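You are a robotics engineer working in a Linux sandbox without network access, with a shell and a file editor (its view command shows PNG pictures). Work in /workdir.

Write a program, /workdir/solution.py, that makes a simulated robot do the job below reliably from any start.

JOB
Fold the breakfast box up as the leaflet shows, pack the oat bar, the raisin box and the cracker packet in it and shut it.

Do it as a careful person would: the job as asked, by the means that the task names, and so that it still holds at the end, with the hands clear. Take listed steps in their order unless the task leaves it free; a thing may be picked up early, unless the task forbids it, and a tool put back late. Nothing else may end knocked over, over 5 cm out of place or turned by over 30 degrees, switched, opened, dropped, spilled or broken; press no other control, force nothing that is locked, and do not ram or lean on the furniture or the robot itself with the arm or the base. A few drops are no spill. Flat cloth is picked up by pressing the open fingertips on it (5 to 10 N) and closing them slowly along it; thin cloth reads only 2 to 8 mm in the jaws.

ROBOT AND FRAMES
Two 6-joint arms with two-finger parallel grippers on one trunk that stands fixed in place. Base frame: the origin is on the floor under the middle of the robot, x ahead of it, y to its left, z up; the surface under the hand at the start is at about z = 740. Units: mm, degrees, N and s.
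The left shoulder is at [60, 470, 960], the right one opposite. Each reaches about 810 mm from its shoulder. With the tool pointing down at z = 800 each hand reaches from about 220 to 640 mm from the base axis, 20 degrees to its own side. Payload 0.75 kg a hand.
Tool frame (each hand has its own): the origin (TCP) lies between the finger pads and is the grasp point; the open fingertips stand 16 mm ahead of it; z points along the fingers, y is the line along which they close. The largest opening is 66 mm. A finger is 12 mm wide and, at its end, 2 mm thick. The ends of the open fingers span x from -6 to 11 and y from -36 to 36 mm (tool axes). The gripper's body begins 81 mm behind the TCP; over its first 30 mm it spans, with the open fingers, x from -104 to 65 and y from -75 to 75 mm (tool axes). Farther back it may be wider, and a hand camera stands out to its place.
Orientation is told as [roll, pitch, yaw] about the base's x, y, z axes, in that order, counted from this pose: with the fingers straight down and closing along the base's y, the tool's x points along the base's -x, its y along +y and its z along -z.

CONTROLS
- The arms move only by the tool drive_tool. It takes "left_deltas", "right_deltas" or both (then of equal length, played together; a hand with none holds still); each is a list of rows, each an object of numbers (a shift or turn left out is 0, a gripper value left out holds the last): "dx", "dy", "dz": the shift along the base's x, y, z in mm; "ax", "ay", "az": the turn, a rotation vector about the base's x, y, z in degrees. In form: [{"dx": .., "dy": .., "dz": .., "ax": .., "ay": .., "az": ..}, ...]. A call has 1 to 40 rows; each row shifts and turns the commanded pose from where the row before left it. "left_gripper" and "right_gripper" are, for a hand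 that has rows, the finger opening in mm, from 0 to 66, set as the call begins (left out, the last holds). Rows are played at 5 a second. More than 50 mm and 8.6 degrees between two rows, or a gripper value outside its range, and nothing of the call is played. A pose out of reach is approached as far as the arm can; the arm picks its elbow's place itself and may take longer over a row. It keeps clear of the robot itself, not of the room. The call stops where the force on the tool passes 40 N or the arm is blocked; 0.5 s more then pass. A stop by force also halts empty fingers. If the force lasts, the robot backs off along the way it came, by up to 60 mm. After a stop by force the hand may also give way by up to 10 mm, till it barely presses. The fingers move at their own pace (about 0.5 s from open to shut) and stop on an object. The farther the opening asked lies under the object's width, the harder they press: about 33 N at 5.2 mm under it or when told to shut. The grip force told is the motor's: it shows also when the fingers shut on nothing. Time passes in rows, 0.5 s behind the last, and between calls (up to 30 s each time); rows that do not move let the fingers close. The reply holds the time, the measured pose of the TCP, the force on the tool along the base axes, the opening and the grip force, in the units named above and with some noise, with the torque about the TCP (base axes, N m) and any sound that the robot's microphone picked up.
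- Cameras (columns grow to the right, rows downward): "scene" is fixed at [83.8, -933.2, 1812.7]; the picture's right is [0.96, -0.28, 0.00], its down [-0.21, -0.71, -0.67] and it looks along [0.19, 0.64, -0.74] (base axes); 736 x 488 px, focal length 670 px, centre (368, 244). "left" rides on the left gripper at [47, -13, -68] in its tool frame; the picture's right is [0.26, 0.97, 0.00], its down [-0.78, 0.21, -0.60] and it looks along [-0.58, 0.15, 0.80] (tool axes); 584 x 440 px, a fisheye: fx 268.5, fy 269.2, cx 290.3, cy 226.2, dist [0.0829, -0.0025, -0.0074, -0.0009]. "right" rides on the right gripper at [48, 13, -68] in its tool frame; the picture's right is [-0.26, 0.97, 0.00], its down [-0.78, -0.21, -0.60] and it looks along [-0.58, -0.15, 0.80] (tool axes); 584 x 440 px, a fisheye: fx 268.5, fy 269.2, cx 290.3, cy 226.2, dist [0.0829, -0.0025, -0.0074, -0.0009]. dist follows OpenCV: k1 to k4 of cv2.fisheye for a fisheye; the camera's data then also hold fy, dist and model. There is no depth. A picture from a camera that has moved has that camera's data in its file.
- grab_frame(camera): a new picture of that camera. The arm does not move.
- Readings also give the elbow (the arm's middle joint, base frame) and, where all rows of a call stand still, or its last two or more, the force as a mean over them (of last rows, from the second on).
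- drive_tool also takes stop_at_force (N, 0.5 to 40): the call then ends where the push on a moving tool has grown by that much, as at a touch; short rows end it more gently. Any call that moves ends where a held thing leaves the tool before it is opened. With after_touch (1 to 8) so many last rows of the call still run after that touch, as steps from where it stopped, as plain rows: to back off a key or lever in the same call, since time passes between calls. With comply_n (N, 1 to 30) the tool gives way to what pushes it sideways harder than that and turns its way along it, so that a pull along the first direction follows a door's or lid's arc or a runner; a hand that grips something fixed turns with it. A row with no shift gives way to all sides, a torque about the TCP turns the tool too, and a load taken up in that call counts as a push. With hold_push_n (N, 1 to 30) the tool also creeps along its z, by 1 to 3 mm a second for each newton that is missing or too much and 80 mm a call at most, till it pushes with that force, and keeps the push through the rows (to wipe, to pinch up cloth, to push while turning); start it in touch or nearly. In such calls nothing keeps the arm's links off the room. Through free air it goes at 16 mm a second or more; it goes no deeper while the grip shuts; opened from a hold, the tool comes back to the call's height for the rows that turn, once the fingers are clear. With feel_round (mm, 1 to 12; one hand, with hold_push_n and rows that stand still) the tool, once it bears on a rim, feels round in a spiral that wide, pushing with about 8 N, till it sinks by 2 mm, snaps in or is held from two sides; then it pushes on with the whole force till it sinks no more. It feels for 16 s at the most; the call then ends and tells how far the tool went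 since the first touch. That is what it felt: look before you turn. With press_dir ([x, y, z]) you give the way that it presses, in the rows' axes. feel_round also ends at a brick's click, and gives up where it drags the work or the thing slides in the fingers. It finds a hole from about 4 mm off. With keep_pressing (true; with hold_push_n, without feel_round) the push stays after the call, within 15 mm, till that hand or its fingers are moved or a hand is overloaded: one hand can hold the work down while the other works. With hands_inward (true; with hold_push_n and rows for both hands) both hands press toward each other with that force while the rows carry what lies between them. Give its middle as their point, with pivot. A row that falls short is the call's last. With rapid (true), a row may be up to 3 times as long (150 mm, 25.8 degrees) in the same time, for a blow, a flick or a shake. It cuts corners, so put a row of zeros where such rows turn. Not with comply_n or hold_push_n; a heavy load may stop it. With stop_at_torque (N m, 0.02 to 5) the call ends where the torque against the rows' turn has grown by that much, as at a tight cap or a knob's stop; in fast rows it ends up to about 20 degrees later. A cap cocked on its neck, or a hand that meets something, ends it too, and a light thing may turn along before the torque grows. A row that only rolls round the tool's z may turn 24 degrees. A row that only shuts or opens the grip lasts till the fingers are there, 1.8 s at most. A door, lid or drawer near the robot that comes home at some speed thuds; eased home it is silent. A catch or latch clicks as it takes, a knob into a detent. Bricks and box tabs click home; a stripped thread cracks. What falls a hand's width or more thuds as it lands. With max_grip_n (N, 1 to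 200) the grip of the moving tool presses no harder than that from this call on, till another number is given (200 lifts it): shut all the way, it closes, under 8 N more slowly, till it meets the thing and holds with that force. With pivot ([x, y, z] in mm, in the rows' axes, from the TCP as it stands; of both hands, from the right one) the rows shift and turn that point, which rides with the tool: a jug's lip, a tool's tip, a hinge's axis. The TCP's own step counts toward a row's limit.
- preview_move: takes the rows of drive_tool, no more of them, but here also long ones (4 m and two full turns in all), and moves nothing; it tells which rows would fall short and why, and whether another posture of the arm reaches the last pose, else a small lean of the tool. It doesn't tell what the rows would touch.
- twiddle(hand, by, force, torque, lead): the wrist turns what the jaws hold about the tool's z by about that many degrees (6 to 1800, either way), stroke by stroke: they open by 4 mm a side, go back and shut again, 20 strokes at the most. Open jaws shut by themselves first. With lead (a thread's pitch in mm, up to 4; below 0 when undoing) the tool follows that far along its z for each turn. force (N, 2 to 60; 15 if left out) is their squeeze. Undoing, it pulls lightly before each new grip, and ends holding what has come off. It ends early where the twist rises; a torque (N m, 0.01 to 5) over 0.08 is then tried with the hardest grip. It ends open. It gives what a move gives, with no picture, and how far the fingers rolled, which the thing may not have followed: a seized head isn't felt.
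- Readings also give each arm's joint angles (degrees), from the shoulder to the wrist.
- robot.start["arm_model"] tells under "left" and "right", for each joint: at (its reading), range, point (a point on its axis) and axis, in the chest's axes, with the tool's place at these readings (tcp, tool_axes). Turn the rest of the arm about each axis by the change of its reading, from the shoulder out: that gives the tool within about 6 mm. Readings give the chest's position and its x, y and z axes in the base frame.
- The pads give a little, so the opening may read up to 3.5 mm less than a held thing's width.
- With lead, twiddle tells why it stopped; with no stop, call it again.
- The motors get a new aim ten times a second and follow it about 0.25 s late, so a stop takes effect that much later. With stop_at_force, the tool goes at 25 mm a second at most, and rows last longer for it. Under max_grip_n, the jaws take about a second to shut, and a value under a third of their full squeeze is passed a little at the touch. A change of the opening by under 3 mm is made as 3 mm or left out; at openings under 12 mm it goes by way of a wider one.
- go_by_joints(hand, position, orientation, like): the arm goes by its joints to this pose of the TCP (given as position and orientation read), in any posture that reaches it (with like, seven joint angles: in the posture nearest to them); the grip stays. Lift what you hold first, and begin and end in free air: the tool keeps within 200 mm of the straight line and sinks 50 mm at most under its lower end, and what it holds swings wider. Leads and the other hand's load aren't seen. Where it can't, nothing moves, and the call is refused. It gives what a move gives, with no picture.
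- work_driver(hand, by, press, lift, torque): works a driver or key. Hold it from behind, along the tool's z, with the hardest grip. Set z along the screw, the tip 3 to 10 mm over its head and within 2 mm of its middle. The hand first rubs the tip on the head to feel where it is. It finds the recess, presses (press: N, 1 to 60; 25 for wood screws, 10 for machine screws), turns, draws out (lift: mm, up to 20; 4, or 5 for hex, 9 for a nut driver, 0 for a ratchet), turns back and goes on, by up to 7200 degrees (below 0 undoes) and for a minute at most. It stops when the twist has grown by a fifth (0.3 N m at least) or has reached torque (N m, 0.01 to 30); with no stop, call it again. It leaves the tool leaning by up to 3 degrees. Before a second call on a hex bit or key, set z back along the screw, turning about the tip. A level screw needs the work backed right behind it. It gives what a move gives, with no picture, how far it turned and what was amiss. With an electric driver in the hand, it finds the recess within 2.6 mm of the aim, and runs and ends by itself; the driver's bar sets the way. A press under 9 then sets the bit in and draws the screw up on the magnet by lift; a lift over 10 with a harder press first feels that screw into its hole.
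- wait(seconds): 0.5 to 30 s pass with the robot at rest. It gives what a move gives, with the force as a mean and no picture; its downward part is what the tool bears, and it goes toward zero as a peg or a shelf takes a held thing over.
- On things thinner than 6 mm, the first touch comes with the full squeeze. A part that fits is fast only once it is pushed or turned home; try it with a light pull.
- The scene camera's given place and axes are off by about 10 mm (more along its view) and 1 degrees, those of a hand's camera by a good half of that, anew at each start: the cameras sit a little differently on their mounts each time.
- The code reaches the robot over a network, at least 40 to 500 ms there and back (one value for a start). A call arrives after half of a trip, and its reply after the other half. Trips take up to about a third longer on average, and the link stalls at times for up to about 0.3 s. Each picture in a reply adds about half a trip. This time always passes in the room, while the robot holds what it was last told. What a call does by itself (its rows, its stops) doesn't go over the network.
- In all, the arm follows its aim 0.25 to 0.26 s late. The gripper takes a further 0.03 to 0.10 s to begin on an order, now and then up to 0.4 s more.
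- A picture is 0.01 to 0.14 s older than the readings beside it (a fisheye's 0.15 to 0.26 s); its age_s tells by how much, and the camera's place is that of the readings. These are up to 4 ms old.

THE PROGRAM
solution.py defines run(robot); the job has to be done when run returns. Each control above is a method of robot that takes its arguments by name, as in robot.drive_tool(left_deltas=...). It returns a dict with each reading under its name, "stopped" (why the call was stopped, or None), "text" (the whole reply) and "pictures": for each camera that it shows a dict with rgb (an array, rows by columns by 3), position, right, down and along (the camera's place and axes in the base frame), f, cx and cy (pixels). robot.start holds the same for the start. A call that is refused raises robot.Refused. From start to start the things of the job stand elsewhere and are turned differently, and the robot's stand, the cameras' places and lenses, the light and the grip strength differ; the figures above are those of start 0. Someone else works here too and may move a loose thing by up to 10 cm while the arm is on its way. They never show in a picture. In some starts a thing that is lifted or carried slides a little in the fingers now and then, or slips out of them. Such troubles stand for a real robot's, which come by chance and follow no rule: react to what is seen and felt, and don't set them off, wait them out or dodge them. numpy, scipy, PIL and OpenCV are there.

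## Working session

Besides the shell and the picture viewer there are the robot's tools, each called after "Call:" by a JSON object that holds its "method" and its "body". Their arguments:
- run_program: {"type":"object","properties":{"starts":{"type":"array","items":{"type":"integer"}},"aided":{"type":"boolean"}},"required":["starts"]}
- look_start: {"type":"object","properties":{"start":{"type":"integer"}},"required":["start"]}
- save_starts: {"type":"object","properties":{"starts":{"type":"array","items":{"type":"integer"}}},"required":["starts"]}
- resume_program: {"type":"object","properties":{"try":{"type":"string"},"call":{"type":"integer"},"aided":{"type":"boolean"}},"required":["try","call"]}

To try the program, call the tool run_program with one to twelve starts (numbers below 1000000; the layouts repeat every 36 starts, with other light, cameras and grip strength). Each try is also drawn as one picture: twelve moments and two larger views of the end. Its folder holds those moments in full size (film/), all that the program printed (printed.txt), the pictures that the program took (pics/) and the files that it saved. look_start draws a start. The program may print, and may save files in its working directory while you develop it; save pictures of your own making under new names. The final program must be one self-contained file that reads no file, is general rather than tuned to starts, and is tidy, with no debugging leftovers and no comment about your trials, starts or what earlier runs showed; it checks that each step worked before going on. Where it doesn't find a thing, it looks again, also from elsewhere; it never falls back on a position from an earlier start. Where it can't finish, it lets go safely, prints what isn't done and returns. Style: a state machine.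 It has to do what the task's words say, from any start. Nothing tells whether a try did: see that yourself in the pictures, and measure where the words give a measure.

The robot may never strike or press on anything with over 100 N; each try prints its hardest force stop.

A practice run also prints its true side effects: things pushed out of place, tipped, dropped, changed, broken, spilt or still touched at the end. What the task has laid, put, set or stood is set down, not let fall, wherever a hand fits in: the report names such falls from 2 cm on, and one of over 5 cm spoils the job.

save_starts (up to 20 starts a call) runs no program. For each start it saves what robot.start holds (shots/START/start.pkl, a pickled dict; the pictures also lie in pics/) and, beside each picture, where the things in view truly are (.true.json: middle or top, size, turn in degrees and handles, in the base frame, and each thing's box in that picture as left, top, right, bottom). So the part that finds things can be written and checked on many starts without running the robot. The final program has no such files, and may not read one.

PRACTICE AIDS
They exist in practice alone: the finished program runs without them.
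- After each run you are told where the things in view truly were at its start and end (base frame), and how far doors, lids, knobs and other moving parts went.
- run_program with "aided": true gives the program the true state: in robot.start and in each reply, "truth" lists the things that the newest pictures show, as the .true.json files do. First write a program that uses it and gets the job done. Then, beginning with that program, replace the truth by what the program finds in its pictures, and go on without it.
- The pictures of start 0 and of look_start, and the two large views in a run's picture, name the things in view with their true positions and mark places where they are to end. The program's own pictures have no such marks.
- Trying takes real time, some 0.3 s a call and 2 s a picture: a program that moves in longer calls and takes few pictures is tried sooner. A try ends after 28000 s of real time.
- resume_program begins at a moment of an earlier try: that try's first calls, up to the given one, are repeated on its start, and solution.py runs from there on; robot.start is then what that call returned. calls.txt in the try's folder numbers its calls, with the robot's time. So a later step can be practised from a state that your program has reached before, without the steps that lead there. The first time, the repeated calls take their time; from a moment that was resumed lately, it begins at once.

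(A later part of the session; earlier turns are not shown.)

```bash
cd /workdir; ls dev dev/parts; wc -l dev/parts/*; cat dev/parts/6_job.py
```

```text
dev:
C.sh
L.sh
S.sh
W10.pkl
W17.pkl
__pycache__
build.sh
cal.pkl
crop.py
ed.py
est.py
ex.py
final.py
final_v1.py
geo.py
harness.py
job.py
job_rod.py
lg.py
lint.py
mot.py
off.py
off2.py
parts
parts_bak1
parts_bak_0118
s2.sh
scenecams.pkl
sh.sh
show.py
show.sh
t10.py
t11.py
t12.py
t13.py
t14.py
t15.py
t16.py
t17.py
t18.py
t19.py
t20.py
t21.py
t22.py
t23.py
t24.py
t25.py
t26.py
t27.py
t28.py
t29.py
t3.py
t30.py
t31.py
t32.py
t33.py
t34.py
t35.py
t36.py
t37.py
t38.py
t39.py
t4.py
t40.py
t41.py
t5.py
t50.py
t51.py
t6.py
t7.py
t8.py
t9.py
util.py
vis.py

dev/parts:
1_geo.py
2_box.py
3_vis.py
4_est.py
5_rig.py
6_job.py
  237 dev/parts/1_geo.py
  116 dev/parts/2_box.py
  232 dev/parts/3_vis.py
  176 dev/parts/4_est.py
  256 dev/parts/5_rig.py
  918 dev/parts/6_job.py
 1935 total
# ---------------------------------------------------------------- the job

# Places of the box (x, y, yaw) at which the hands reach its parts.
SIDE_PLACE = {"near": (400, -55, 0), "far": (376, -52, 0)}
EAR_PLACE = {"near": (396, -45, 0), "far": (378, -48, 0)}
FRONT_PLACE = (382, -45, 0)
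LID_PLACE = (386, 153, 0)
PLACE_TOLERANCE = (10, 14, 4)
# Parts of the table that have to be free of packets while the tray is folded, and while the lid is.
TRAY_ROOM = [rectangle((395, -200, 0), 340, 670), rectangle((388, 0, 0), 276, 420)]
LID_ROOM = TRAY_ROOM + [rectangle((388, 50, 0), 276, 500)]
WALL = 48.3
LID_FLAP = 39.6
BACK_CREASE = (0, -101.6, CARD / 2)
TRAY_WALLS = [(-96, 0, 90), (96, 0, 90), (0, 98.5, 0), (0, -101, 0)]
LOCKED_FRONT = {"front": 89.5, "top": 80.5, "inner": 99.0}

# Views (x, y, height, heading, lean, aside) from which the box and the packets are sought.
BOX_VIEWS = [{"left": (350, 230, 230, -90, 15), "right": (330, -190, 260, 0, 0)},
             {"left": (300, 90, 190, -45, 15), "right": (380, -350, 180, 90, 12)},
             {"left": (420, 110, 170, -120, 20), "right": (300, -270, 170, 40, 15)},
             {"left": (330, 60, 210, 0, 0, -22), "right": (400, -330, 220, -20, -10, 10)}]
PACKET_VIEWS = [(330, 230, 270, 0, -5), (430, 330, 240, -90, -5), (400, 150, 230, -20, 10), (330, 330, 220, 0, -15),
                (420, 60, 200, -90, 15, -15)]
# Views of the blank at its first place that make the estimate of the arms sharp.
GAUGING_VIEWS = [{"left": (370, 120, 110, 0, 10, -15), "right": (380, -330, 130, 90, 30)},
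                 {"left": (420, 150, 120, -90, 35), "right": (340, -240, 120, 0, 15, 10)},
                 {"left": (390, 110, 130, 90, -25), "right": (420, -260, 150, 90, -5, -15)},
                 {"left": (350, 130, 120, -30, -15), "right": (390, -230, 130, -90, -25)},
                 {"left": (400, 140, 140, -90, 5, 20), "right": (350, -260, 110, 60, 10, 20)}]

# What the fitting raises when a picture shows nothing that it can use.
FAILED_FITS = (ValueError, IndexError, cv2.error)

STEPS = {"find_box": "finding the box", "make_room": "moving the packets aside", "lay_out": "laying the blank out",
         "side_walls": "the side walls", "ears": "the ears", "front_wall": "the front wall",
         "move_tray": "moving the tray", "back_wall": "the back wall", "wings": "the lid's wings",
         "tuck": "the lid's flap", "pack": "packing", "shut": "shutting the lid"}


def wall_grip(hand="left", end="near", height=25):
    """A hand's pose astride a side wall, in the box frame."""
    return slanted((96.5 * ENDS[end], -30 * SIDE[hand], height), 35 * SIDE[hand], X * SIDE[hand])


def reach_to(place, hand="left"):
    """How far a place on the table lies from a shoulder."""
    return np.linalg.norm(place[:2] - shoulder(hand)[:2])


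class Job(Rig):
    """The state machine. Each state returns the name of the next one."""

    def __init__(self, robot):
        super().__init__(robot)
        self.state, self.attempts = "find_box", Counter()
        self.doubts, self.packets, self.fallen = {}, {}, set()
        self.fresh = self.alarmed = False

    def run(self):
        try:
            while self.state != "done":
                self.step()
            print("The box is folded, packed and shut.")
        except GiveUp as reason:
            self.let_go()
            left = list(STEPS.values())[list(STEPS).index(self.state):]
            print(f"Gave up ({reason}). Not done: {', '.join(left)}.")

    def step(self):
        try:
            self.state = getattr(self, self.state)()
        except (Setback, self.robot.Refused, *FAILED_FITS) as reason:
            self.attempt("setbacks at " + STEPS[self.state], 8)
            print(f"Setback at {STEPS[self.state]}: {reason}")
            self.let_go()

    def attempt(self, name, limit):
        """Count a try; returns how many went before it."""
        self.attempts[name] += 1
        if self.attempts[name] > limit:
            raise GiveUp(f"{name}: {limit} tries")
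        return self.attempts[name] - 1

    def let_go(self):
        """Open the fingers a little, and draw the hands back and up, or else lift them from the shoulder."""
        self.goal = {hand: self.at(hand) for hand in HANDS}
        self.fresh = False
        for hand, arm in self.arms.items():
            back = self.goal[hand] @ pose(position=-40 * Z)
            ways = ([back, raised(back, max(0, TABLE + self.headroom() - apply(back, TIP)[2]))],
                    [self.world.tool(hand, arm.q - (0, angle, 0, 0, 0, 0)) for angle in (4, 8, 12, 16)])
            for way in ways:
                try:
                    self.jaws(hand, min(OPEN, arm.width + 14))
                    self.go({hand: way}, push={hand: NO_PUSH}, step=20)
                    break
                except (Setback, self.robot.Refused):
                    self.goal[hand] = self.at(hand)

    # -------------------------------------------------------------- looking

    def angle(self, crease):
        return self.world.angles()[crease]

    def headroom(self):
        """A height at which the fingertips pass over the box."""
        return max(110, box_outline(self.world.angles())[:, 2].max() + 45)

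    def expect(self, doubts):
        """Note that the hands are about to change these creases: (expected, least, most) for each."""
        self.doubts.update(doubts)
        self.fresh = False

    def lookouts(self, turn):
        """Poses from which the hands see the whole box; each turn gives other ones."""
        across, rear = {"wings": (-85, -340), "tuck": (0, -430)}.get(self.state, (0, -190))
        height, aside = max(200, self.headroom()), (0, 45, -35)[turn % 3]
        box = self.world.box()
        return {"left": box @ slanted((aside, 190, height), -20, X),
                "right": box @ slanted((across + aside, rear, height), 20, -X)}

    def survey(self):
        """Measure the box's place and the creases in doubt, unless nothing has been touched since the last time."""
        for turn in range(4):
            if self.fresh:
                return
            self.travel(self.lookouts(turn), self.headroom(), grip=dict.fromkeys(HANDS, OPEN))
            pictures = [self.picture(hand) for hand in HANDS]
            self.world.loosen(10, 3)
            for name in self.world.loose_creases():
                self.world.set_crease(name, self.angle(name), 1.0 if name in SEEN_AGAINST_CARD else 3.0)
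            if turn:
                self.world.loosen(60, 15)
                self.world.x[World.BOX] = self.world.search(pictures, self.world.place(), (100, 100, 20))
            if self.world.observe(pictures, self.doubts):
                self.doubts, self.fresh = {}, True
        if not self.fresh:
            raise Setback("the box is not made out")

    def glance(self, hand):
        """Make sure, from close by, that the box is still where it was, unless that has just been measured anew."""
        if self.alarmed:
            self.alarmed = False
            return
        pictures = [self.picture(hand)]
        pictures[0].discount_floor(self.world.camera(pictures[0]), NEAR_STRIP[-1])
        place, before = self.world.sketch(pictures, {}), self.world.place()
        coverage, outline = self.world.coverage(pictures), box_outline(self.world.angles())
        if np.abs((place - before) / (1, 1, 0.25)).max() > 12 and \
                coverage(place, outline) - coverage(before, outline) > 600:
            self.alarmed = True
            raise Setback("the box has been moved")

    def seek_packet(self, name):
        """Find a packet, first where it was last seen, and measure its place from close by."""
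        def look(view):
            self.travel({"left": view}, self.headroom(), grip={"left": OPEN})
            return name in self.note_packets(self.picture("left"))

        if name in self.packets and look(self.view_of(self.packets.pop(name))):
            return
        for view in PACKET_VIEWS:
            if look(facing(*view)):
                rough = self.packets.pop(name)
                if not look(self.view_of(rough)):
                    self.packets[name] = rough
                return
        raise Setback(f"the {name} is not found")

    def view_of(self, place):
        """A pose from which the left camera looks down on a place."""
        away = np.subtract(place[:2], shoulder("left")[:2])
        reach = np.linalg.norm(away)
        spot = shoulder("left")[:2] + unit(away) * min(reach, 540)
        return facing(max(spot[0], 290), spot[1], max(130, self.headroom()), bearing(away),
                      np.interp(reach, (450, 680), (-8, 15)))

    def note_packets(self, picture):
        """Note the place of each packet that is new in the picture or has clearly moved; returns their names."""
        seen, camera = [], self.world.camera(picture)
        self.table_seen += bare_table(picture, camera, self.world.box() @ panel_poses(self.world.angles()))
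        for name, packet in PACKETS.items():
            place, fit = find_packet(picture, camera, packet)
            if name in self.packets:
                news = fit > 0.88 and np.linalg.norm(place[:2] - self.packets[name][:2]) > 20
            else:
                news = fit > 0.65 and place[1] > -150
            if news:
                self.packets[name] = place
                seen.append(name)
        return seen

    def footprint(self, name, margin, place=None):
        packet = PACKETS[name]
        return rectangle(self.packets[name] if place is None else place,
                         packet.length + 2 * margin, packet.width + 2 * margin)

    def box_footprint(self, place=None):
        box = self.world.box() if place is None else on_table(*place)
        return apply(box, box_outline(self.world.angles()))[:, :2]

    # -------------------------------------------------------------- the states

    def find_box(self):
        self.attempt("finding the box", 3)
        sightings = Counter()
        for views in BOX_VIEWS:
            self.travel({hand: facing(*view) for hand, view in views.items()}, 150, grip=dict.fromkeys(HANDS, OPEN))
            for hand in reversed(HANDS):
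                pictures = [self.picture(hand)]
                if not sightings:
                    self.world.x[World.BOX] = self.world.search(pictures, np.array([390, -125, 0]), (100, 160, 28))
                if self.world.observe(pictures):
                    sightings[hand] += 1
        return "make_room" if min(sightings[hand] for hand in HANDS) >= 2 else "find_box"

    def make_room(self):
        return "make_room" if self.shift_a_packet(TRAY_ROOM) else "lay_out"

    def lay_out(self):
        self.survey_blank()
        if not self.bring_to(SIDE_PLACE["near"], "near"):
            return "lay_out"
        for views in GAUGING_VIEWS:
            self.travel({hand: facing(*view) for hand, view in views.items()}, 110)
            for hand in HANDS:
                self.world.observe([self.picture(hand)])
        self.fresh = False
        return "side_walls"

    def side_walls(self):
        self.survey()
        for end in ENDS:
            if self.angle(end + " side") < 80:
                if self.bring_to(SIDE_PLACE[end], end):
                    self.attempt(end + " side wall", 9)
                    self.fold_side(end)
                return "side_walls"
        return "ears"

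    def ears(self):
        self.survey()
        for end in ("far", "near"):
            for hand, name in (("right", end + " back ear"), ("left", end + " front ear")):
                if self.angle(name) < 72:
                    if self.bring_to(EAR_PLACE[end], end):
                        self.attempt(name, 6)
                        self.fold_ear(hand, end, name)
                    return "ears"
        return "front_wall"

    def front_wall(self):
        self.survey()
        front, top, inner = (self.angle(name) for name in ("front", "top", "inner"))
        if front > 80 and (self.clicks >= 2 or self.attempts["pressing the tabs home"] >= 3):
            for name, angle in LOCKED_FRONT.items():
                self.world.set_crease(name, angle, 0.05)
            return "move_tray"
        if not self.bring_to(FRONT_PLACE, slack=1.2):
            return "front_wall"
        self.attempt("front wall", 14)
        if front < 10 and 2 * front + top + inner < 5:
            self.expect({"inner": (9, 0, 30)})
            self.nip("left", "inner", 0, 45.3, inside=11, lean=12)
        elif top + inner < 35:
            self.break_wall_top()
        else:
            self.lock_front(half_done=self.attempt("pressing the tabs home", 8) > 0 and front > 38)
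        return "front_wall"

    def move_tray(self):
        self.survey()
        if self.lies_at(LID_PLACE):
            return "back_wall"
        if not self.shift_a_packet(LID_ROOM):
            self.bring_to(LID_PLACE)
        return "move_tray"

    def back_wall(self):
        self.survey()
        if self.attempts["raised back wall"] and self.angle("back") > 14:
            return "wings"
        if self.bring_to(LID_PLACE):
            self.attempt("back wall", 8)
            if self.angle("back") + self.angle("lid") < 7:
                self.break_back_wall()
            else:
                self.raise_back_wall()
                self.attempts["raised back wall"] += 1
        return "back_wall"

    def wings(self):
        self.survey()
        for end in ENDS:
            if self.angle(end + " wing") < 82:
                if self.bring_to(LID_PLACE, end):
                    self.attempt(end + " wing", 8)
                    if self.angle(end + " wing") < 8:
                        self.start_wing(end)
                    else:
                        self.fold_wing(end)
                return "wings"
        return "tuck"

    def tuck(self):
        self.survey()
        if self.angle("back") < 12:
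            return "back_wall"
        if self.angle("tuck") > 40:
            return "pack"
        if self.bring_to(LID_PLACE):
            self.attempt("the lid's flap", 6)
            self.fold_tuck()
        return "tuck"

    def pack(self):
        self.survey()
        for name in PACKETS:
< truncated lines 411-760 >
...ng the " + name, 0) else 8):
            self.expect({name: (12, 0, 36)})
            return self.nip("right", name, station, WALL)
        self.attempts["sweeping the " + name] += 1
        self.expect({name: (87, 0, 105), end + " front ear": (-38, -60, 30), end + " back ear": (-38, -60, 30)})
        self.hold_down("left", *{"near": ((36, -3), 34), "far": ((-40, -43), 30)}[end], 40, X)
        self.sweep(name, station, WALL, 13)
        self.let_up("left")

    def fold_ear(self, hand, end, name):
        """Turn an ear in with a finger and pinch it toward its side wall, so that it springs back square."""
        box, s, holder = self.world.box(), -SIDE[hand], OTHER[hand]

        def tool(out, along, opening, height=22):
            return box @ slanted((ENDS[end] * (out + opening / 2), s * along, height), -22 * s, -X * s)

        def arc(angle, opening, height=22):
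            out = 96.5 - 36 * sin(angle) + 12 * max(0, cos(angle)) + 6 * (angle < -60)
            return tool(out, 98.2 + 36 * cos(angle) + 6 * sin(max(angle, 0)), opening, height)

        self.expect({name: (87, -45, 120)})
        self.take_wall(holder, wall_grip(holder, end, 14))
        self.go({holder: self.goal[holder]}, push={holder: -10 * Z})
        self.travel({hand: arc(-65, 0, 75)}, 75, grip={hand: 0})
        self.glide({hand: arc(-65, 0)}, step=25)
        self.go({hand: [arc(angle, 0) for angle in np.linspace(-50, 0, 4)] + [arc(40, 54)]}, step=15)
        self.jaws(hand, 54)
        self.go({hand: [arc(angle, 54) for angle in np.linspace(55, 135, 7)]}, step=15)
        self.go({hand: tool(84, 60, 14)}, grip={hand: 14}, rest=3, step=15)
        self.go({hand: [tool(36, 60, OPEN)] * 3 + [tool(36, 70, OPEN, 75)]}, grip={hand: OPEN}, step=15)
        self.leave_wall(holder)

    def at_front(self, along, height, lean, finger=0.0):
        """The left hand's pose on the box's middle line, closing across the front wall and leaning toward the back."""
        return self.world.box() @ slanted((0, along, height), -lean, Y, finger)

    def in_box(self, along, up):
        """A force that lies in the box's middle plane."""
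        return self.world.box()[:3, :3] @ (0, along, up)

    def break_wall_top(self):
        """Raise the front wall, pinch it at its upper crease and bend the wall's top over."""
        def wedge(along, height, lean=40):
            return self.at_front(along, height, lean, 20)

        def pinch(angle, lean):
            return self.at_front(101.6 + 48.1 * cos(angle) - sin(lean), 1.5 + 48.1 * sin(angle) - cos(lean), lean)

        self.expect({"front": (29, 0, 60), "top": (42, 0, 81)})
        self.hold_down("right", (0, -45), 20, 50, X)
        self.travel({"left": wedge(212, 40)}, self.headroom(), grip={"left": 40})
        self.glide({"left": wedge(210, 12)}, step=15)
        self.go({"left": wedge(204, 1.5)}, step=6)
        self.go({"left": [wedge(196, 2), wedge(186, 6), wedge(170, 12), wedge(153, 19)]},
                push={"left": self.in_box(-4, 1)}, step=8)
        self.go({"left": [wedge(101.6 + 50 * cos(angle), 1.5 + 50 * sin(angle), lean)
                          for angle, lean in ((30, 38), (45, 32), (60, 22), (78, 10))]},
                push={"left": self.in_box(-3, 0)}, step=10)
        self.go({"left": pinch(80, 10)}, grip={"left": 12}, push={"left": NO_PUSH}, rest=2)
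        self.jaws("left", 0)
        self.go({"left": [pinch(70, 8), pinch(55, 2)]}, push={"left": self.in_box(2, -5)}, step=10)
        self.go({"left": [pinch(40, -8), pinch(25, -17), pinch(10, -25)]}, step=10)
        self.go({"left": [pinch(25, -15), pinch(38, -15)]}, push={"left": NO_PUSH}, step=10)
        self.go({"left": pinch(38, -15)}, grip={"left": 39}, rest=2)
        self.go({"left": [self.at_front(128, 85, -15), self.at_front(128, 110, 0)]})
        self.let_up("right")

    def lock_front(self, half_done):
        """Roll the inner wall over the ears, pinch the double wall and press its tabs into their slots."""
        def rear_finger(along, height, lean, opening=39):
            return self.at_front(along, height, lean, -opening / 2)

        heights = (54, 54, 54, 54) if half_done else (64, 68, 67, 61)
        self.expect({"front": (90, 21, 99), "top": (82, 22, 100), "inner": (98, 2, 110)})
        self.hold_down("right", (0, -45), 22, 50, X)
        self.travel({"left": rear_finger(160, 105, 15)}, self.headroom(), grip={"left": 39})
        self.glide({"left": rear_finger(160, 60, 38)})
        self.go({"left": [rear_finger(along, height, 38) for along, height in zip((140, 118, 95, 75), heights)]},
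                push={"left": self.in_box(-3, -2)}, step=12)
        self.go({"left": [rear_finger(66, 47, 22), rear_finger(66, 30, 5)]}, push={"left": -6 * Z}, step=6)
        self.go({"left": rear_finger(70.5, 19, -12)}, push={"left": self.in_box(1, -5)}, step=6)
        self.go({"left": self.at_front(102, 16, -15)}, grip={"left": 0}, push={"left": -2 * Z}, rest=4, step=14)
        for bite in range(4):
            if bite:
                self.go({"left": rear_finger(82, 12, -10, 28)}, grip={"left": 28}, push={"left": -2 * Z}, rest=3)
                self.go({"left": self.at_front(101, 13, -10)}, grip={"left": 0}, push={"left": NO_PUSH}, rest=3)
            self.go({"left": rear_finger(93, 14, 0, 9)}, push={"left": -(2 if bite else 8) * Z}, rest=1)
            self.go({"left": rear_finger(93, 13, -14, 13)}, push={"left": -12 * Z}, rest=2)
            if self.clicks >= 2:
                break
        self.go({"left": self.at_front(98, 15, 0)}, grip={"left": 30}, push={"left": NO_PUSH}, rest=2)
        self.go({"left": [self.at_front(98, 22, 0), self.at_front(98, 90, 0)]}, grip={"left": 60})
        self.let_up("right")

    def rod(self, point, lean=45):
        """The right hand's pose with its shut fingers on a point, coming from behind the box."""
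        return self.world.box() @ slanted(point, lean, -X)

    def on_lid(self, back, lid, out, off=4.0, lean=52):
        """The right hand's pose on the lid's outer face, so far out from its crease."""
        panel = panel_poses({"back": back, "lid": lid})[NAMES.index("lid")]
        return self.rod(apply(panel, (0, -149.7 - out, CARD / 2 - off)), lean)

    def break_back_wall(self):
        """Hold the back wall down and tilt the tray up from it; the lid then stands off the table."""
        def tilted(angle):
            return self.world.box() @ turn_about(BACK_CREASE, X, angle) @ wall_grip()

        self.expect({"back": (14, 0, 39), "lid": (0, -21, 21)})
        self.take_wall("left", wall_grip())
        self.travel({"right": self.rod((0, -122, 40), 40)}, 110, grip={"right": 0})
        self.glide({"right": self.rod((0, -122, 17), 40)}, step=15)
        self.go({"right": self.rod((0, -122, 6), 40)}, push={"right": -14 * Z}, step=6)
        self.go({"left": [tilted(angle) for angle in np.r_[np.linspace(4, 55, 15), np.linspace(55, 20, 6)]]})
        self.go({"right": self.rod((0, -160, 90), 40)}, push={"right": NO_PUSH})
        self.go({"left": [tilted(angle) for angle in np.linspace(15, 0, 4)]})
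        self.leave_wall("left")

    def raise_back_wall(self):
        def tool(angle, out=218):
            return self.on_lid(angle, 0, out, lean=np.interp(angle, (40, 90), (50, 40)))

        start = self.angle("back") + self.angle("lid")
        self.expect({"back": (23, 0, 60), "lid": (0, -21, 21)})
        self.hold_down("left", (0, 0), 20, 40, -X)
        self.travel({"right": tool(max(start - 6, 2), 262)}, self.headroom(), grip={"right": 0})
        self.glide({"right": tool(max(start - 5, 2), 222)}, step=15)
        self.go({"right": [tool(angle) for angle in np.linspace(start, 90, 16)]})
        self.go({"right": [tool(angle) for angle in np.linspace(90, 30, 10)] + [tool(20), tool(16, 272)]})
        self.let_up("left")

    def pin_pose(self, spot, angle, off=0.0):
        """The left hand's pose on the lid, which it has brought down to this angle."""
        out = -101.6 - spot[1]
        return self.holding_pose("left", (spot[0], -101.6 - out * cos(angle)), CARD + out * sin(angle) + off, 31, 40, X)

    def lower_lid(self, spot, angle):
        start = self.angle("back") + self.angle("lid")
        self.travel({"left": self.pin_pose(spot, start, 30), "right": self.rod((0, -430, 180), 20)}, self.headroom(),
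                    grip={"left": 40})
        self.glide({"left": [self.pin_pose(spot, a) for a in np.linspace(start, angle, 4)]}, step=20)

    def release_lid(self, spot):
        rise = [self.pin_pose(spot, angle) for angle in (8, 16, 24)] + [self.pin_pose(spot, 24, 70)]
        self.go({"left": rise}, push={"left": NO_PUSH}, step=20)

    def pin_lid(self, spot):
        self.go({"left": self.pin_pose(spot, 0)}, push={"left": -15 * Z}, step=6)

    def start_wing(self, end):
        """Tip the box till its lid lies flat, hold a wing down and roll the box up from it."""
        s, tip = ENDS[end], self.angle("back") + 2
        ahead, lean = {"near": ((0, 0.06, -1), 32), "far": ((-0.2, 0.35, -0.92), 45)}[end]
        grip = slanted((-96.5 * s, 0, 25), -lean, X)

        def tool(height):
            return self.world.box() @ frame((103 * s, -280, height), ahead, -X)

        def held(pitch, roll):
            return self.world.box() @ turn_about((94 * s, 0, 0), Y * s, roll) @ turn_about(BACK_CREASE, X, pitch) @ grip

        self.expect({"back": (self.angle("back"), 0, 45), "lid": (0, -21, 21), end + " wing": (15, 0, 45)})
        self.take_wall("left", grip)
        self.go({"left": [held(pitch, 0) for pitch in np.linspace(0, tip, 7)]})
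        self.travel({"right": tool(40)}, 110, grip={"right": 0})
        self.glide({"right": tool(16)}, step=15)
        self.go({"right": tool(5)}, push={"right": -19 * Z}, step=6)
        self.go({"left": [held(tip, roll) for roll in np.r_[np.linspace(3, 42, 12), np.linspace(42, 20, 5)]]})
        self.go({"right": [tool(40), tool(140)]}, push={"right": NO_PUSH}, step=30)
        self.go({"left": [held(tip * share, 20 * share) for share in np.linspace(0.85, 0, 7)]})
        self.leave_wall("left")

    def fold_wing(self, end):
        name, spot = end + " wing", {"near": (36, -221), "far": (-45, -228)}[end]
        self.expect({"back": (self.angle("back"), 0, 45), "lid": (0, -21, 21), name: (92, 0, 120)})
        self.lower_lid(spot, 4)
        self.pin_lid(spot)
        self.travel({"right": self.rod((0, -400, 130), 12)}, 110, grip={"right": OPEN})
        for crease in ("back", "lid"):
            self.world.set_crease(crease, 0, 0.05)
        self.world.loosen(4, 1.5)
        if not self.world.observe([self.picture("right")], panels=("lid", "tuck", "near wing", "far wing")):
            raise Setback("the lid is not made out")
        self.sweep(name, -262, LID_FLAP, 15, dwell={"near": 12, "far": 3}[end])
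        self.travel({"right": self.rod((0, -430, 130), 12)}, 110)
        self.release_lid(spot)

    def fold_tuck(self):
        """Bring the fingertips under the lid's flap before the lid is quite down, and push the flap up."""
        def tool(angle):
            height = max(1.5 + 29 * sin(angle) - 3 * cos(angle), 5)
            return self.rod((0, -343.2 - 29 * cos(angle) - 4 * sin(angle), height))

        spot = (0, -215)
        self.expect({"back": (self.angle("back"), 0, 45), "lid": (0, -21, 21), "tuck": (62, 0, 99)})
        self.lower_lid(spot, 10)
        self.travel({"right": self.rod((0, -425, 25))}, 100, grip={"right": 0})
        self.glide({"right": [self.rod((0, -400, 8)), self.rod((0, -372, 7))]}, step=12)
        self.pin_lid(spot)
        self.swing("right", tool, lambda angle: self.in_box(sin(angle), cos(angle)), (20, 60, 95, 120))
        self.go({"right": [tool(angle) for angle in (100, 80, 60)] + [self.rod((0, -450, 60))]},
                push={"right": NO_PUSH}, step=20)
        self.release_lid(spot)

    def claw(self, lid, flap, out=29):
        """The left hand's pose with one fingertip on the lid and one on its flap, which points the given way."""
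        crease = np.array([-102 + 193.5 * sin(lid), 49.6 + 193.5 * cos(lid)])
        offset = out * np.array([sin(flap), cos(flap)]) + 1.5 * np.array([-cos(flap), sin(flap)])
        depth = 1.5 - offset @ (-cos(lid), sin(lid))
        return self.at_front(*crease + offset, np.degrees(np.arcsin(depth / 50)) - (90 - lid), 25)

    def shut_lid(self):
        """The right hand brings the lid over; the left one bends the flap in behind the front wall and presses."""
        back, lid = self.angle("back"), self.angle("lid")
        self.expect({"back": (88, 10, 97), "lid": (92, -10, 98), "tuck": (86, 50, 110)})
        stop = self.at_front(107, 30, 40)
        self.travel({"left": self.at_front(130, 55, 40)}, self.headroom(), grip={"left": 0})
        self.glance("left")
        self.glide({"left": stop}, step=15)
        if back + lid < 60:
            self.travel({"right": self.on_lid(back - 8, lid, 250)}, self.headroom(), grip={"right": 0})
            self.glide({"right": self.on_lid(back - 5, lid, 178)}, step=15)
            self.go({"right": [self.on_lid(angle, 0, 178) for angle in np.linspace(back + lid, 80, 10)]})
            self.go({"right": self.on_lid(82, 0, 100)}, step=25)
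            back, lid = 90, 0
        else:
            self.travel({"right": self.on_lid(back, lid, 100, 40)}, self.headroom(), grip={"right": 0})
        for shares in ((0, 0.17, 0.33), (0.5, 0.66), (0.8, 0.92, 1)):
            stages = [(back + (90 - back) * min(1, 2 * share), lid + (73 - lid) * share) for share in shares]
            self.go({"right": [self.on_lid(*stage, 100, lean=54) for stage in stages]},
                    push={"right": self.in_box(3 * cos(stages[-1][1]), -3 * sin(stages[-1][1]))}, step=12)
        self.glide({"left": [self.at_front(140, 45, 30), self.at_front(150, 135, 10)]})
        self.glide({"left": [raised(self.claw(75, 112), height) for height in (35, 15)]}, grip={"left": 50})
        self.go({"left": self.claw(75, 112)}, step=8)
        self.glide({"right": [self.on_lid(90, 73, 90, 22, 54), self.rod((0, -130, 70), 50), self.rod((0, -125, 32))]},
                   push={"right": NO_PUSH}, step=25)
        self.go({"right": self.rod((0, -106, 32))}, push={"right": self.in_box(3, 0)}, step=8)
        self.go({"left": [self.claw(75, flap) for flap in (130, 150, 165, 178)]},
                push={"left": self.in_box(-5, 0)}, step=8)
        self.go({"left": self.claw(80, 178, 26)}, push={"left": self.in_box(-4, -3)}, step=8)
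        self.go({"left": [self.at_front(55, 76, 5, -25), self.at_front(68, 70, 0, -25)]}, push={"left": -2 * Z}, step=8)
        self.go({"left": self.at_front(68, 50, 0, -25)}, push={"left": -12 * Z}, step=6)
        self.go({"left": self.at_front(68, 110, 0, -25), "right": self.rod((0, -140, 50))},
                push=dict.fromkeys(HANDS, NO_PUSH), step=15)
        for crease in ("back", "lid"):
            self.world.set_crease(crease, 70, 3.0)


def run(robot):
    Job(robot).run()
```

```bash
cd /workdir; cat dev/parts/5_rig.py
```

```text
# ---------------------------------------------------------------- moving the arms

ROW_KEYS = ("dx", "dy", "dz", "ax", "ay", "az")
NO_PUSH = np.zeros(3)
FULL_GRIP = 200


def told_pose(reply, hand):
    rotation = Rotation.from_euler("xyz", reply[hand + "_orientation"], degrees=True).as_matrix()
    return pose(rotation @ TOOL_DOWN, reply[hand + "_position"])


def row(step):
    return dict(zip(ROW_KEYS, map(float, step)))


class Arm:
    """Keeps one arm's command, and learns how far sag and friction leave the arm behind it."""

    def __init__(self, hand, reply):
        self.hand = hand
        self.read(reply)
        self.command, self.aim = told_pose(reply, hand), self.q
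        self.slip, self.push = np.zeros(6), NO_PUSH
        # The lag has a fixed part, the sag of shoulder and elbow, and the friction of each joint.
        self.lag = np.r_[np.zeros(6), -0.8, -0.5, 0.08, 0.8, 0.55, 0.2, 0.25, 0.2]
        self.cov = np.diag(np.square([3, 3, 4, 0.7, 0.7, 0.7, 0.4, 0.4, 0.05, 0.25, 0.2, 0.08, 0.08, 0.08]))
        terms = self.terms(self.q)
        self.lag[:6] = -np.linalg.solve(terms[:, :6], terms @ self.lag)

    def read(self, reply):
        told = np.delete(reply[self.hand + "_joint angles"], 2)
        q = joints_for(self.hand, told_pose(reply, self.hand), told)
        self.q = q if q is not None and abs(q - told).max() < 0.6 else told
        self.width = reply[self.hand + "_width"]
        self.force = np.array(reply[self.hand + "_wrist_force"])

    def jacobian(self, q):
        points, axes, tool = arm_frames(self.hand, q)
        return np.hstack([np.radians(np.cross(axes, tool[:3, 3] - points)), axes]).T, tool

    def terms(self, q):
        jacobian, tool = self.jacobian(q)
        fixed = np.eye(6)
        fixed[3:, 3:] = tool[:3, :3]
        return np.hstack([fixed, (jacobian * weight_torques(self.hand, q))[:, 1:3], jacobian * self.slip])

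    def command_for(self, q, push):
        """The command under which the arm comes to these joint readings and pushes with this force."""
        self.slip, self.aim = np.clip(self.slip + (q - self.aim) / 0.2, -1, 1), q
        jacobian, tool = self.jacobian(q)
        lead = self.terms(q) @ self.lag + jacobian @ (jacobian[:3].T @ push / STIFFNESS)
        return pose(expm(lead[3:]) @ tool[:3, :3], tool[:3, 3] + lead[:3])

    def learn(self):
        """Correct the lag by where the arm has come to rest in free air."""
        terms, (jacobian, tool) = self.terms(self.q), self.jacobian(self.q)
        miss = gap(tool, self.command) - terms @ self.lag
        if np.linalg.norm(miss[:3]) > 7:
            self.cov[:6, :6] += np.diag(miss ** 2)
        play = np.diag(np.square(0.06 + 0.35 * self.lag[8:] * (2 - abs(self.slip))))
        noise = jacobian @ play @ jacobian.T + np.diag([0.3] * 3 + [0.01] * 3)
        gain = self.cov @ terms.T @ np.linalg.inv(terms @ self.cov @ terms.T + noise)
        self.lag = self.lag + gain @ miss
        self.cov = self.cov - gain @ terms @ self.cov + np.diag([0.05] * 3 + [0.002] * 3 + [0] * 8)

    def restart(self):
        """Take up the command anew, after the robot has set it to where the arm is."""
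        self.aim, self.slip = self.q, np.zeros(6)
        self.command = self.command_for(self.q, -self.force)
        self.cov[:6, :6] += np.diag([9] * 3 + [0.3] * 3)


class Rig:
    """Moves the hands to true poses; most arguments are dicts by hand."""

    def __init__(self, robot):
        self.robot, self.reply, self.world = robot, robot.start, World()
        self.arms = {hand: Arm(hand, robot.start) for hand in HANDS}
        self.goal = {hand: self.at(hand) for hand in HANDS}
        self.clicks, self.table_seen = 0, np.zeros(len(NEAR_STRIP))

    def at(self, hand):
        return self.world.tool(hand, self.arms[hand].q)

    def table_edge(self):
        """The x of the table's near edge; 0 if it is not seen within the near strip."""
        return NEAR_STRIP[self.table_seen < 0].max(initial=0)

    def picture(self, hand):
        arm = self.arms[hand]
        picture = Picture(self.robot.grab_frame(camera=hand)["pictures"][hand], hand, arm.q, arm.width)
        if self.table_edge():
            picture.discount_floor(self.world.camera(picture), self.table_edge() + 5)
        return picture

    def joints(self, hand, tool):
        """Joint readings for a pose, in the usual posture; None out of reach."""
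        q = self.world.readings_for(hand, tool, USUAL_JOINTS)
        if q is not None and q[4] < 0:
            q = q * (1, 1, 1, 1, -1, 1) + (0, 0, 0, 180, 0, 180)
        return None if q is None else np.r_[q[:3], wrap(q[3:])]

    def margin(self, hand, tools):
        """How far these poses keep the joints from their ends, and the wrist from being straight."""
        postures = [self.joints(hand, tool) for tool in tools]
        return min(-99.0 if q is None else min(joint_margin(q), q[4]) for q in postures)

    def can_reach(self, hand, tool, height):
        """Whether the robot itself finds the hand's way to this pose, and a little beyond it, in reach."""
        beyond = pose(position=(-10, 0, -6)) @ tool
        if self.margin(hand, [beyond, raised(tool, height)]) < 0:
            return False
        way = [self.joints(hand, step) for step in self.route(hand, raised(tool, 50), height)[::4] + [beyond]]
        if any(q is None for q in way):
            return False
        poses = [told_pose(self.reply, hand)] + [forward(hand, q) for q in way]
        rows = [row(gap(a, b)) for a, b in zip(poses, poses[1:])]
        return "fall short" not in self.robot.preview_move(**{hand + "_deltas": rows})["text"]

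    def drive(self, rows, **options):
        """One call of the robot; returns why it ended early, if it did."""
        self.reply = self.robot.drive_tool(**{hand + "_deltas": rows[hand] for hand in rows}, **options)
        self.clicks += self.reply["text"].count("click")
        stopped, short = self.reply["stopped"], re.search(r"out of reach.*?: row (\d+)", self.reply["text"])
        cut_off = short and int(short[1]) < max(map(len, rows.values())) - 1
        for hand, arm in self.arms.items():
            arm.read(self.reply)
            if stopped or cut_off and hand in rows:
                arm.restart()
        return stopped or ("a pose is out of reach" if cut_off else None)

    def rows_for(self, paths, rest, push):
        """Rows that lead the hands along their paths together, while their pushes change to the given ones."""
        count, joints = max(map(len, paths.values())), {}
        for hand, path in paths.items():
            joints[hand] = [self.arms[hand].aim]
            for tool in path + path[-1:] * (count + rest - len(path)):
                joints[hand].append(self.world.readings_for(hand, tool, joints[hand][-1]))
                if joint_margin(joints[hand][-1]) < 0:
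                    raise Setback(f"the {hand} hand cannot reach its goal")
        rows = {hand: [] for hand in paths}
        for k in range(1, count + rest + 1):
            steps = {}
            for hand in paths:
                arm = self.arms[hand]
                force = arm.push + (push.get(hand, arm.push) - arm.push) * min(1, k / count)
                command = arm.command_for(joints[hand][k], force)
                steps[hand], arm.command = gap(arm.command, command), command
            parts = 1 + int(max(max(np.linalg.norm(step[:3]) / 49.5, np.linalg.norm(step[3:]) / 8.5)
                                for step in steps.values()))
            for hand in paths:
                rows[hand] += [row(steps[hand] / parts)] * parts
        for hand in paths:
            self.arms[hand].push = push.get(hand, self.arms[hand].push)
        return rows

    def play(self, paths, grip, rest, push):
        rows = self.rows_for(paths, rest, push)
        openings = {hand + "_gripper": float(np.clip(width, 0, OPEN)) for hand, width in grip.items()}
        if grip:
            openings["max_grip_n"] = FULL_GRIP
        for first in range(0, max(map(len, rows.values())), 40):
            stopped = self.drive({hand: rows[hand][first:first + 40] for hand in rows}, **openings)
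            if stopped:
                return stopped
        return None

    def go(self, goals, grip=None, push=None, rest=0, step=40.0, turn=7.0):
        """Move straight through a pose or a list of poses. Card that slips from the jaws does not end the move."""
        paths = {}
        for hand, tools in goals.items():
            tools = [self.goal[hand]] + (tools if isinstance(tools, list) else [tools])
            paths[hand] = [tool for a, b in zip(tools, tools[1:]) for tool in between(a, b, step, turn)]
        for _ in range(3):
            stopped = self.play(paths, grip or {}, rest, push or {})
            if not stopped:
                self.goal.update({hand: path[-1] for hand, path in paths.items()})
                return
            if "left the tool" not in stopped:
                break
            for hand in HANDS:
                path = paths.get(hand, [self.goal[hand]])
                paths[hand] = path[np.argmin([np.linalg.norm(gap(self.at(hand), tool)) for tool in path]):]
        raise Setback(stopped)

    def glide(self, goals, **options):
        """Move through free air, and see to it that the hands arrive."""
        self.go(goals, rest=1, **options)
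        for allowed in (40, 25, 16):
            misses = {hand: np.linalg.norm(gap(self.at(hand), self.goal[hand])[:3]) for hand in goals}
            for hand, miss in misses.items():
                if miss > allowed:
                    self.arms[hand].restart()
                    raise Setback(f"the {hand} hand fell short")
                self.arms[hand].learn()
            if max(misses.values()) < 6:
                return
            self.go({hand: self.goal[hand] for hand in goals}, rest=1)

    def route(self, hand, tool, height):
        """Poses that lead up to a height, across by way of the joints, and down to the goal."""
        up, over = (raised(end, max(0, TABLE + height - apply(end, TIP)[2])) for end in (self.goal[hand], tool))
        first, last = self.joints(hand, up), self.joints(hand, over)
        if first is None or last is None:
            raise Setback(f"the {hand} hand cannot reach its goal")
        count = int(max(abs(last - first).max() / 6, np.linalg.norm(gap(up, over)[:3]) / 40)) + 1
        across = []
        for share in np.arange(1, count) / count:
            tool_here = self.world.tool(hand, first + (last - first) * share)
            level = (1 - share) * apply(up, TIP)[2] + share * apply(over, TIP)[2]
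            across.append(raised(tool_here, level - apply(tool_here, TIP)[2]))
        return [up] + across + [over, tool]

    def travel(self, goals, height, **options):
        self.glide({hand: self.route(hand, tool, height) for hand, tool in goals.items()},
                   push=dict.fromkeys(goals, NO_PUSH), step=45, turn=8, **options)

    def jaws(self, hand, width, force=FULL_GRIP):
        """Set the opening, and wait till the fingers are there or press with the force."""
        stopped = self.drive({hand: [{"dx": 0.0}]}, max_grip_n=force, **{hand + "_gripper": float(width)})
        if stopped and "left the tool" not in stopped:
            raise Setback(stopped)

    def press(self, hand, force):
        """Trim the downward push till the hand feels this force."""
        arm = self.arms[hand]
        for _ in range(2):
            if abs(force - arm.force[2]) > 3.5:
                self.go({hand: self.goal[hand]}, push={hand: arm.push - Z * np.clip(force - arm.force[2], -8, 12)})

    def insist(self, hand, most=22):
        """Raise the push till the hand is at its goal, or bears on something that does not yield."""
        arm = self.arms[hand]
        for _ in range(2):
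            miss = gap(self.at(hand), self.goal[hand])[:3]
            if np.linalg.norm(miss) > 3 and np.linalg.norm(arm.force) < 34:
                jacobian = arm.jacobian(arm.q)[0][:3]
                force = arm.push + 0.8 * np.linalg.solve((jacobian / STIFFNESS) @ jacobian.T + 0.25 * np.eye(3), miss)
                self.go({hand: self.goal[hand]}, push={hand: force * min(1, most / np.linalg.norm(force))})

    def drag(self, tool_at, start, end, force):
        """Press on something flat and take it along; tool_at(place, height) gives the hands' poses."""
        first, last = tool_at(start, 0), tool_at(end, 0)
        way = np.subtract(end, start)
        self.glide(tool_at(start, 8), step=10)
        self.go(first, push=dict.fromkeys(first, -force * Z), step=4, rest=1)
        levels = {hand: gap(first[hand], self.at(hand))[2] for hand in first}
        count = int(max(np.linalg.norm(way[:2]) / 8, abs(way[2]) / 1.5)) + 3
        stages = [tool_at(start + way * share, 0) for share in np.arange(1, count + 1) / count]
        push = {hand: force * (0.6 * unit(gap(first[hand], last[hand])[:3] + 1e-6) - Z) for hand in first}
        for part in (stages[:2], stages[2:]):
            self.go({hand: [raised(stage[hand], levels[hand]) for stage in part] for hand in first}, push=push)
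        self.go(tool_at(end, 45), push=dict.fromkeys(first, NO_PUSH))
```

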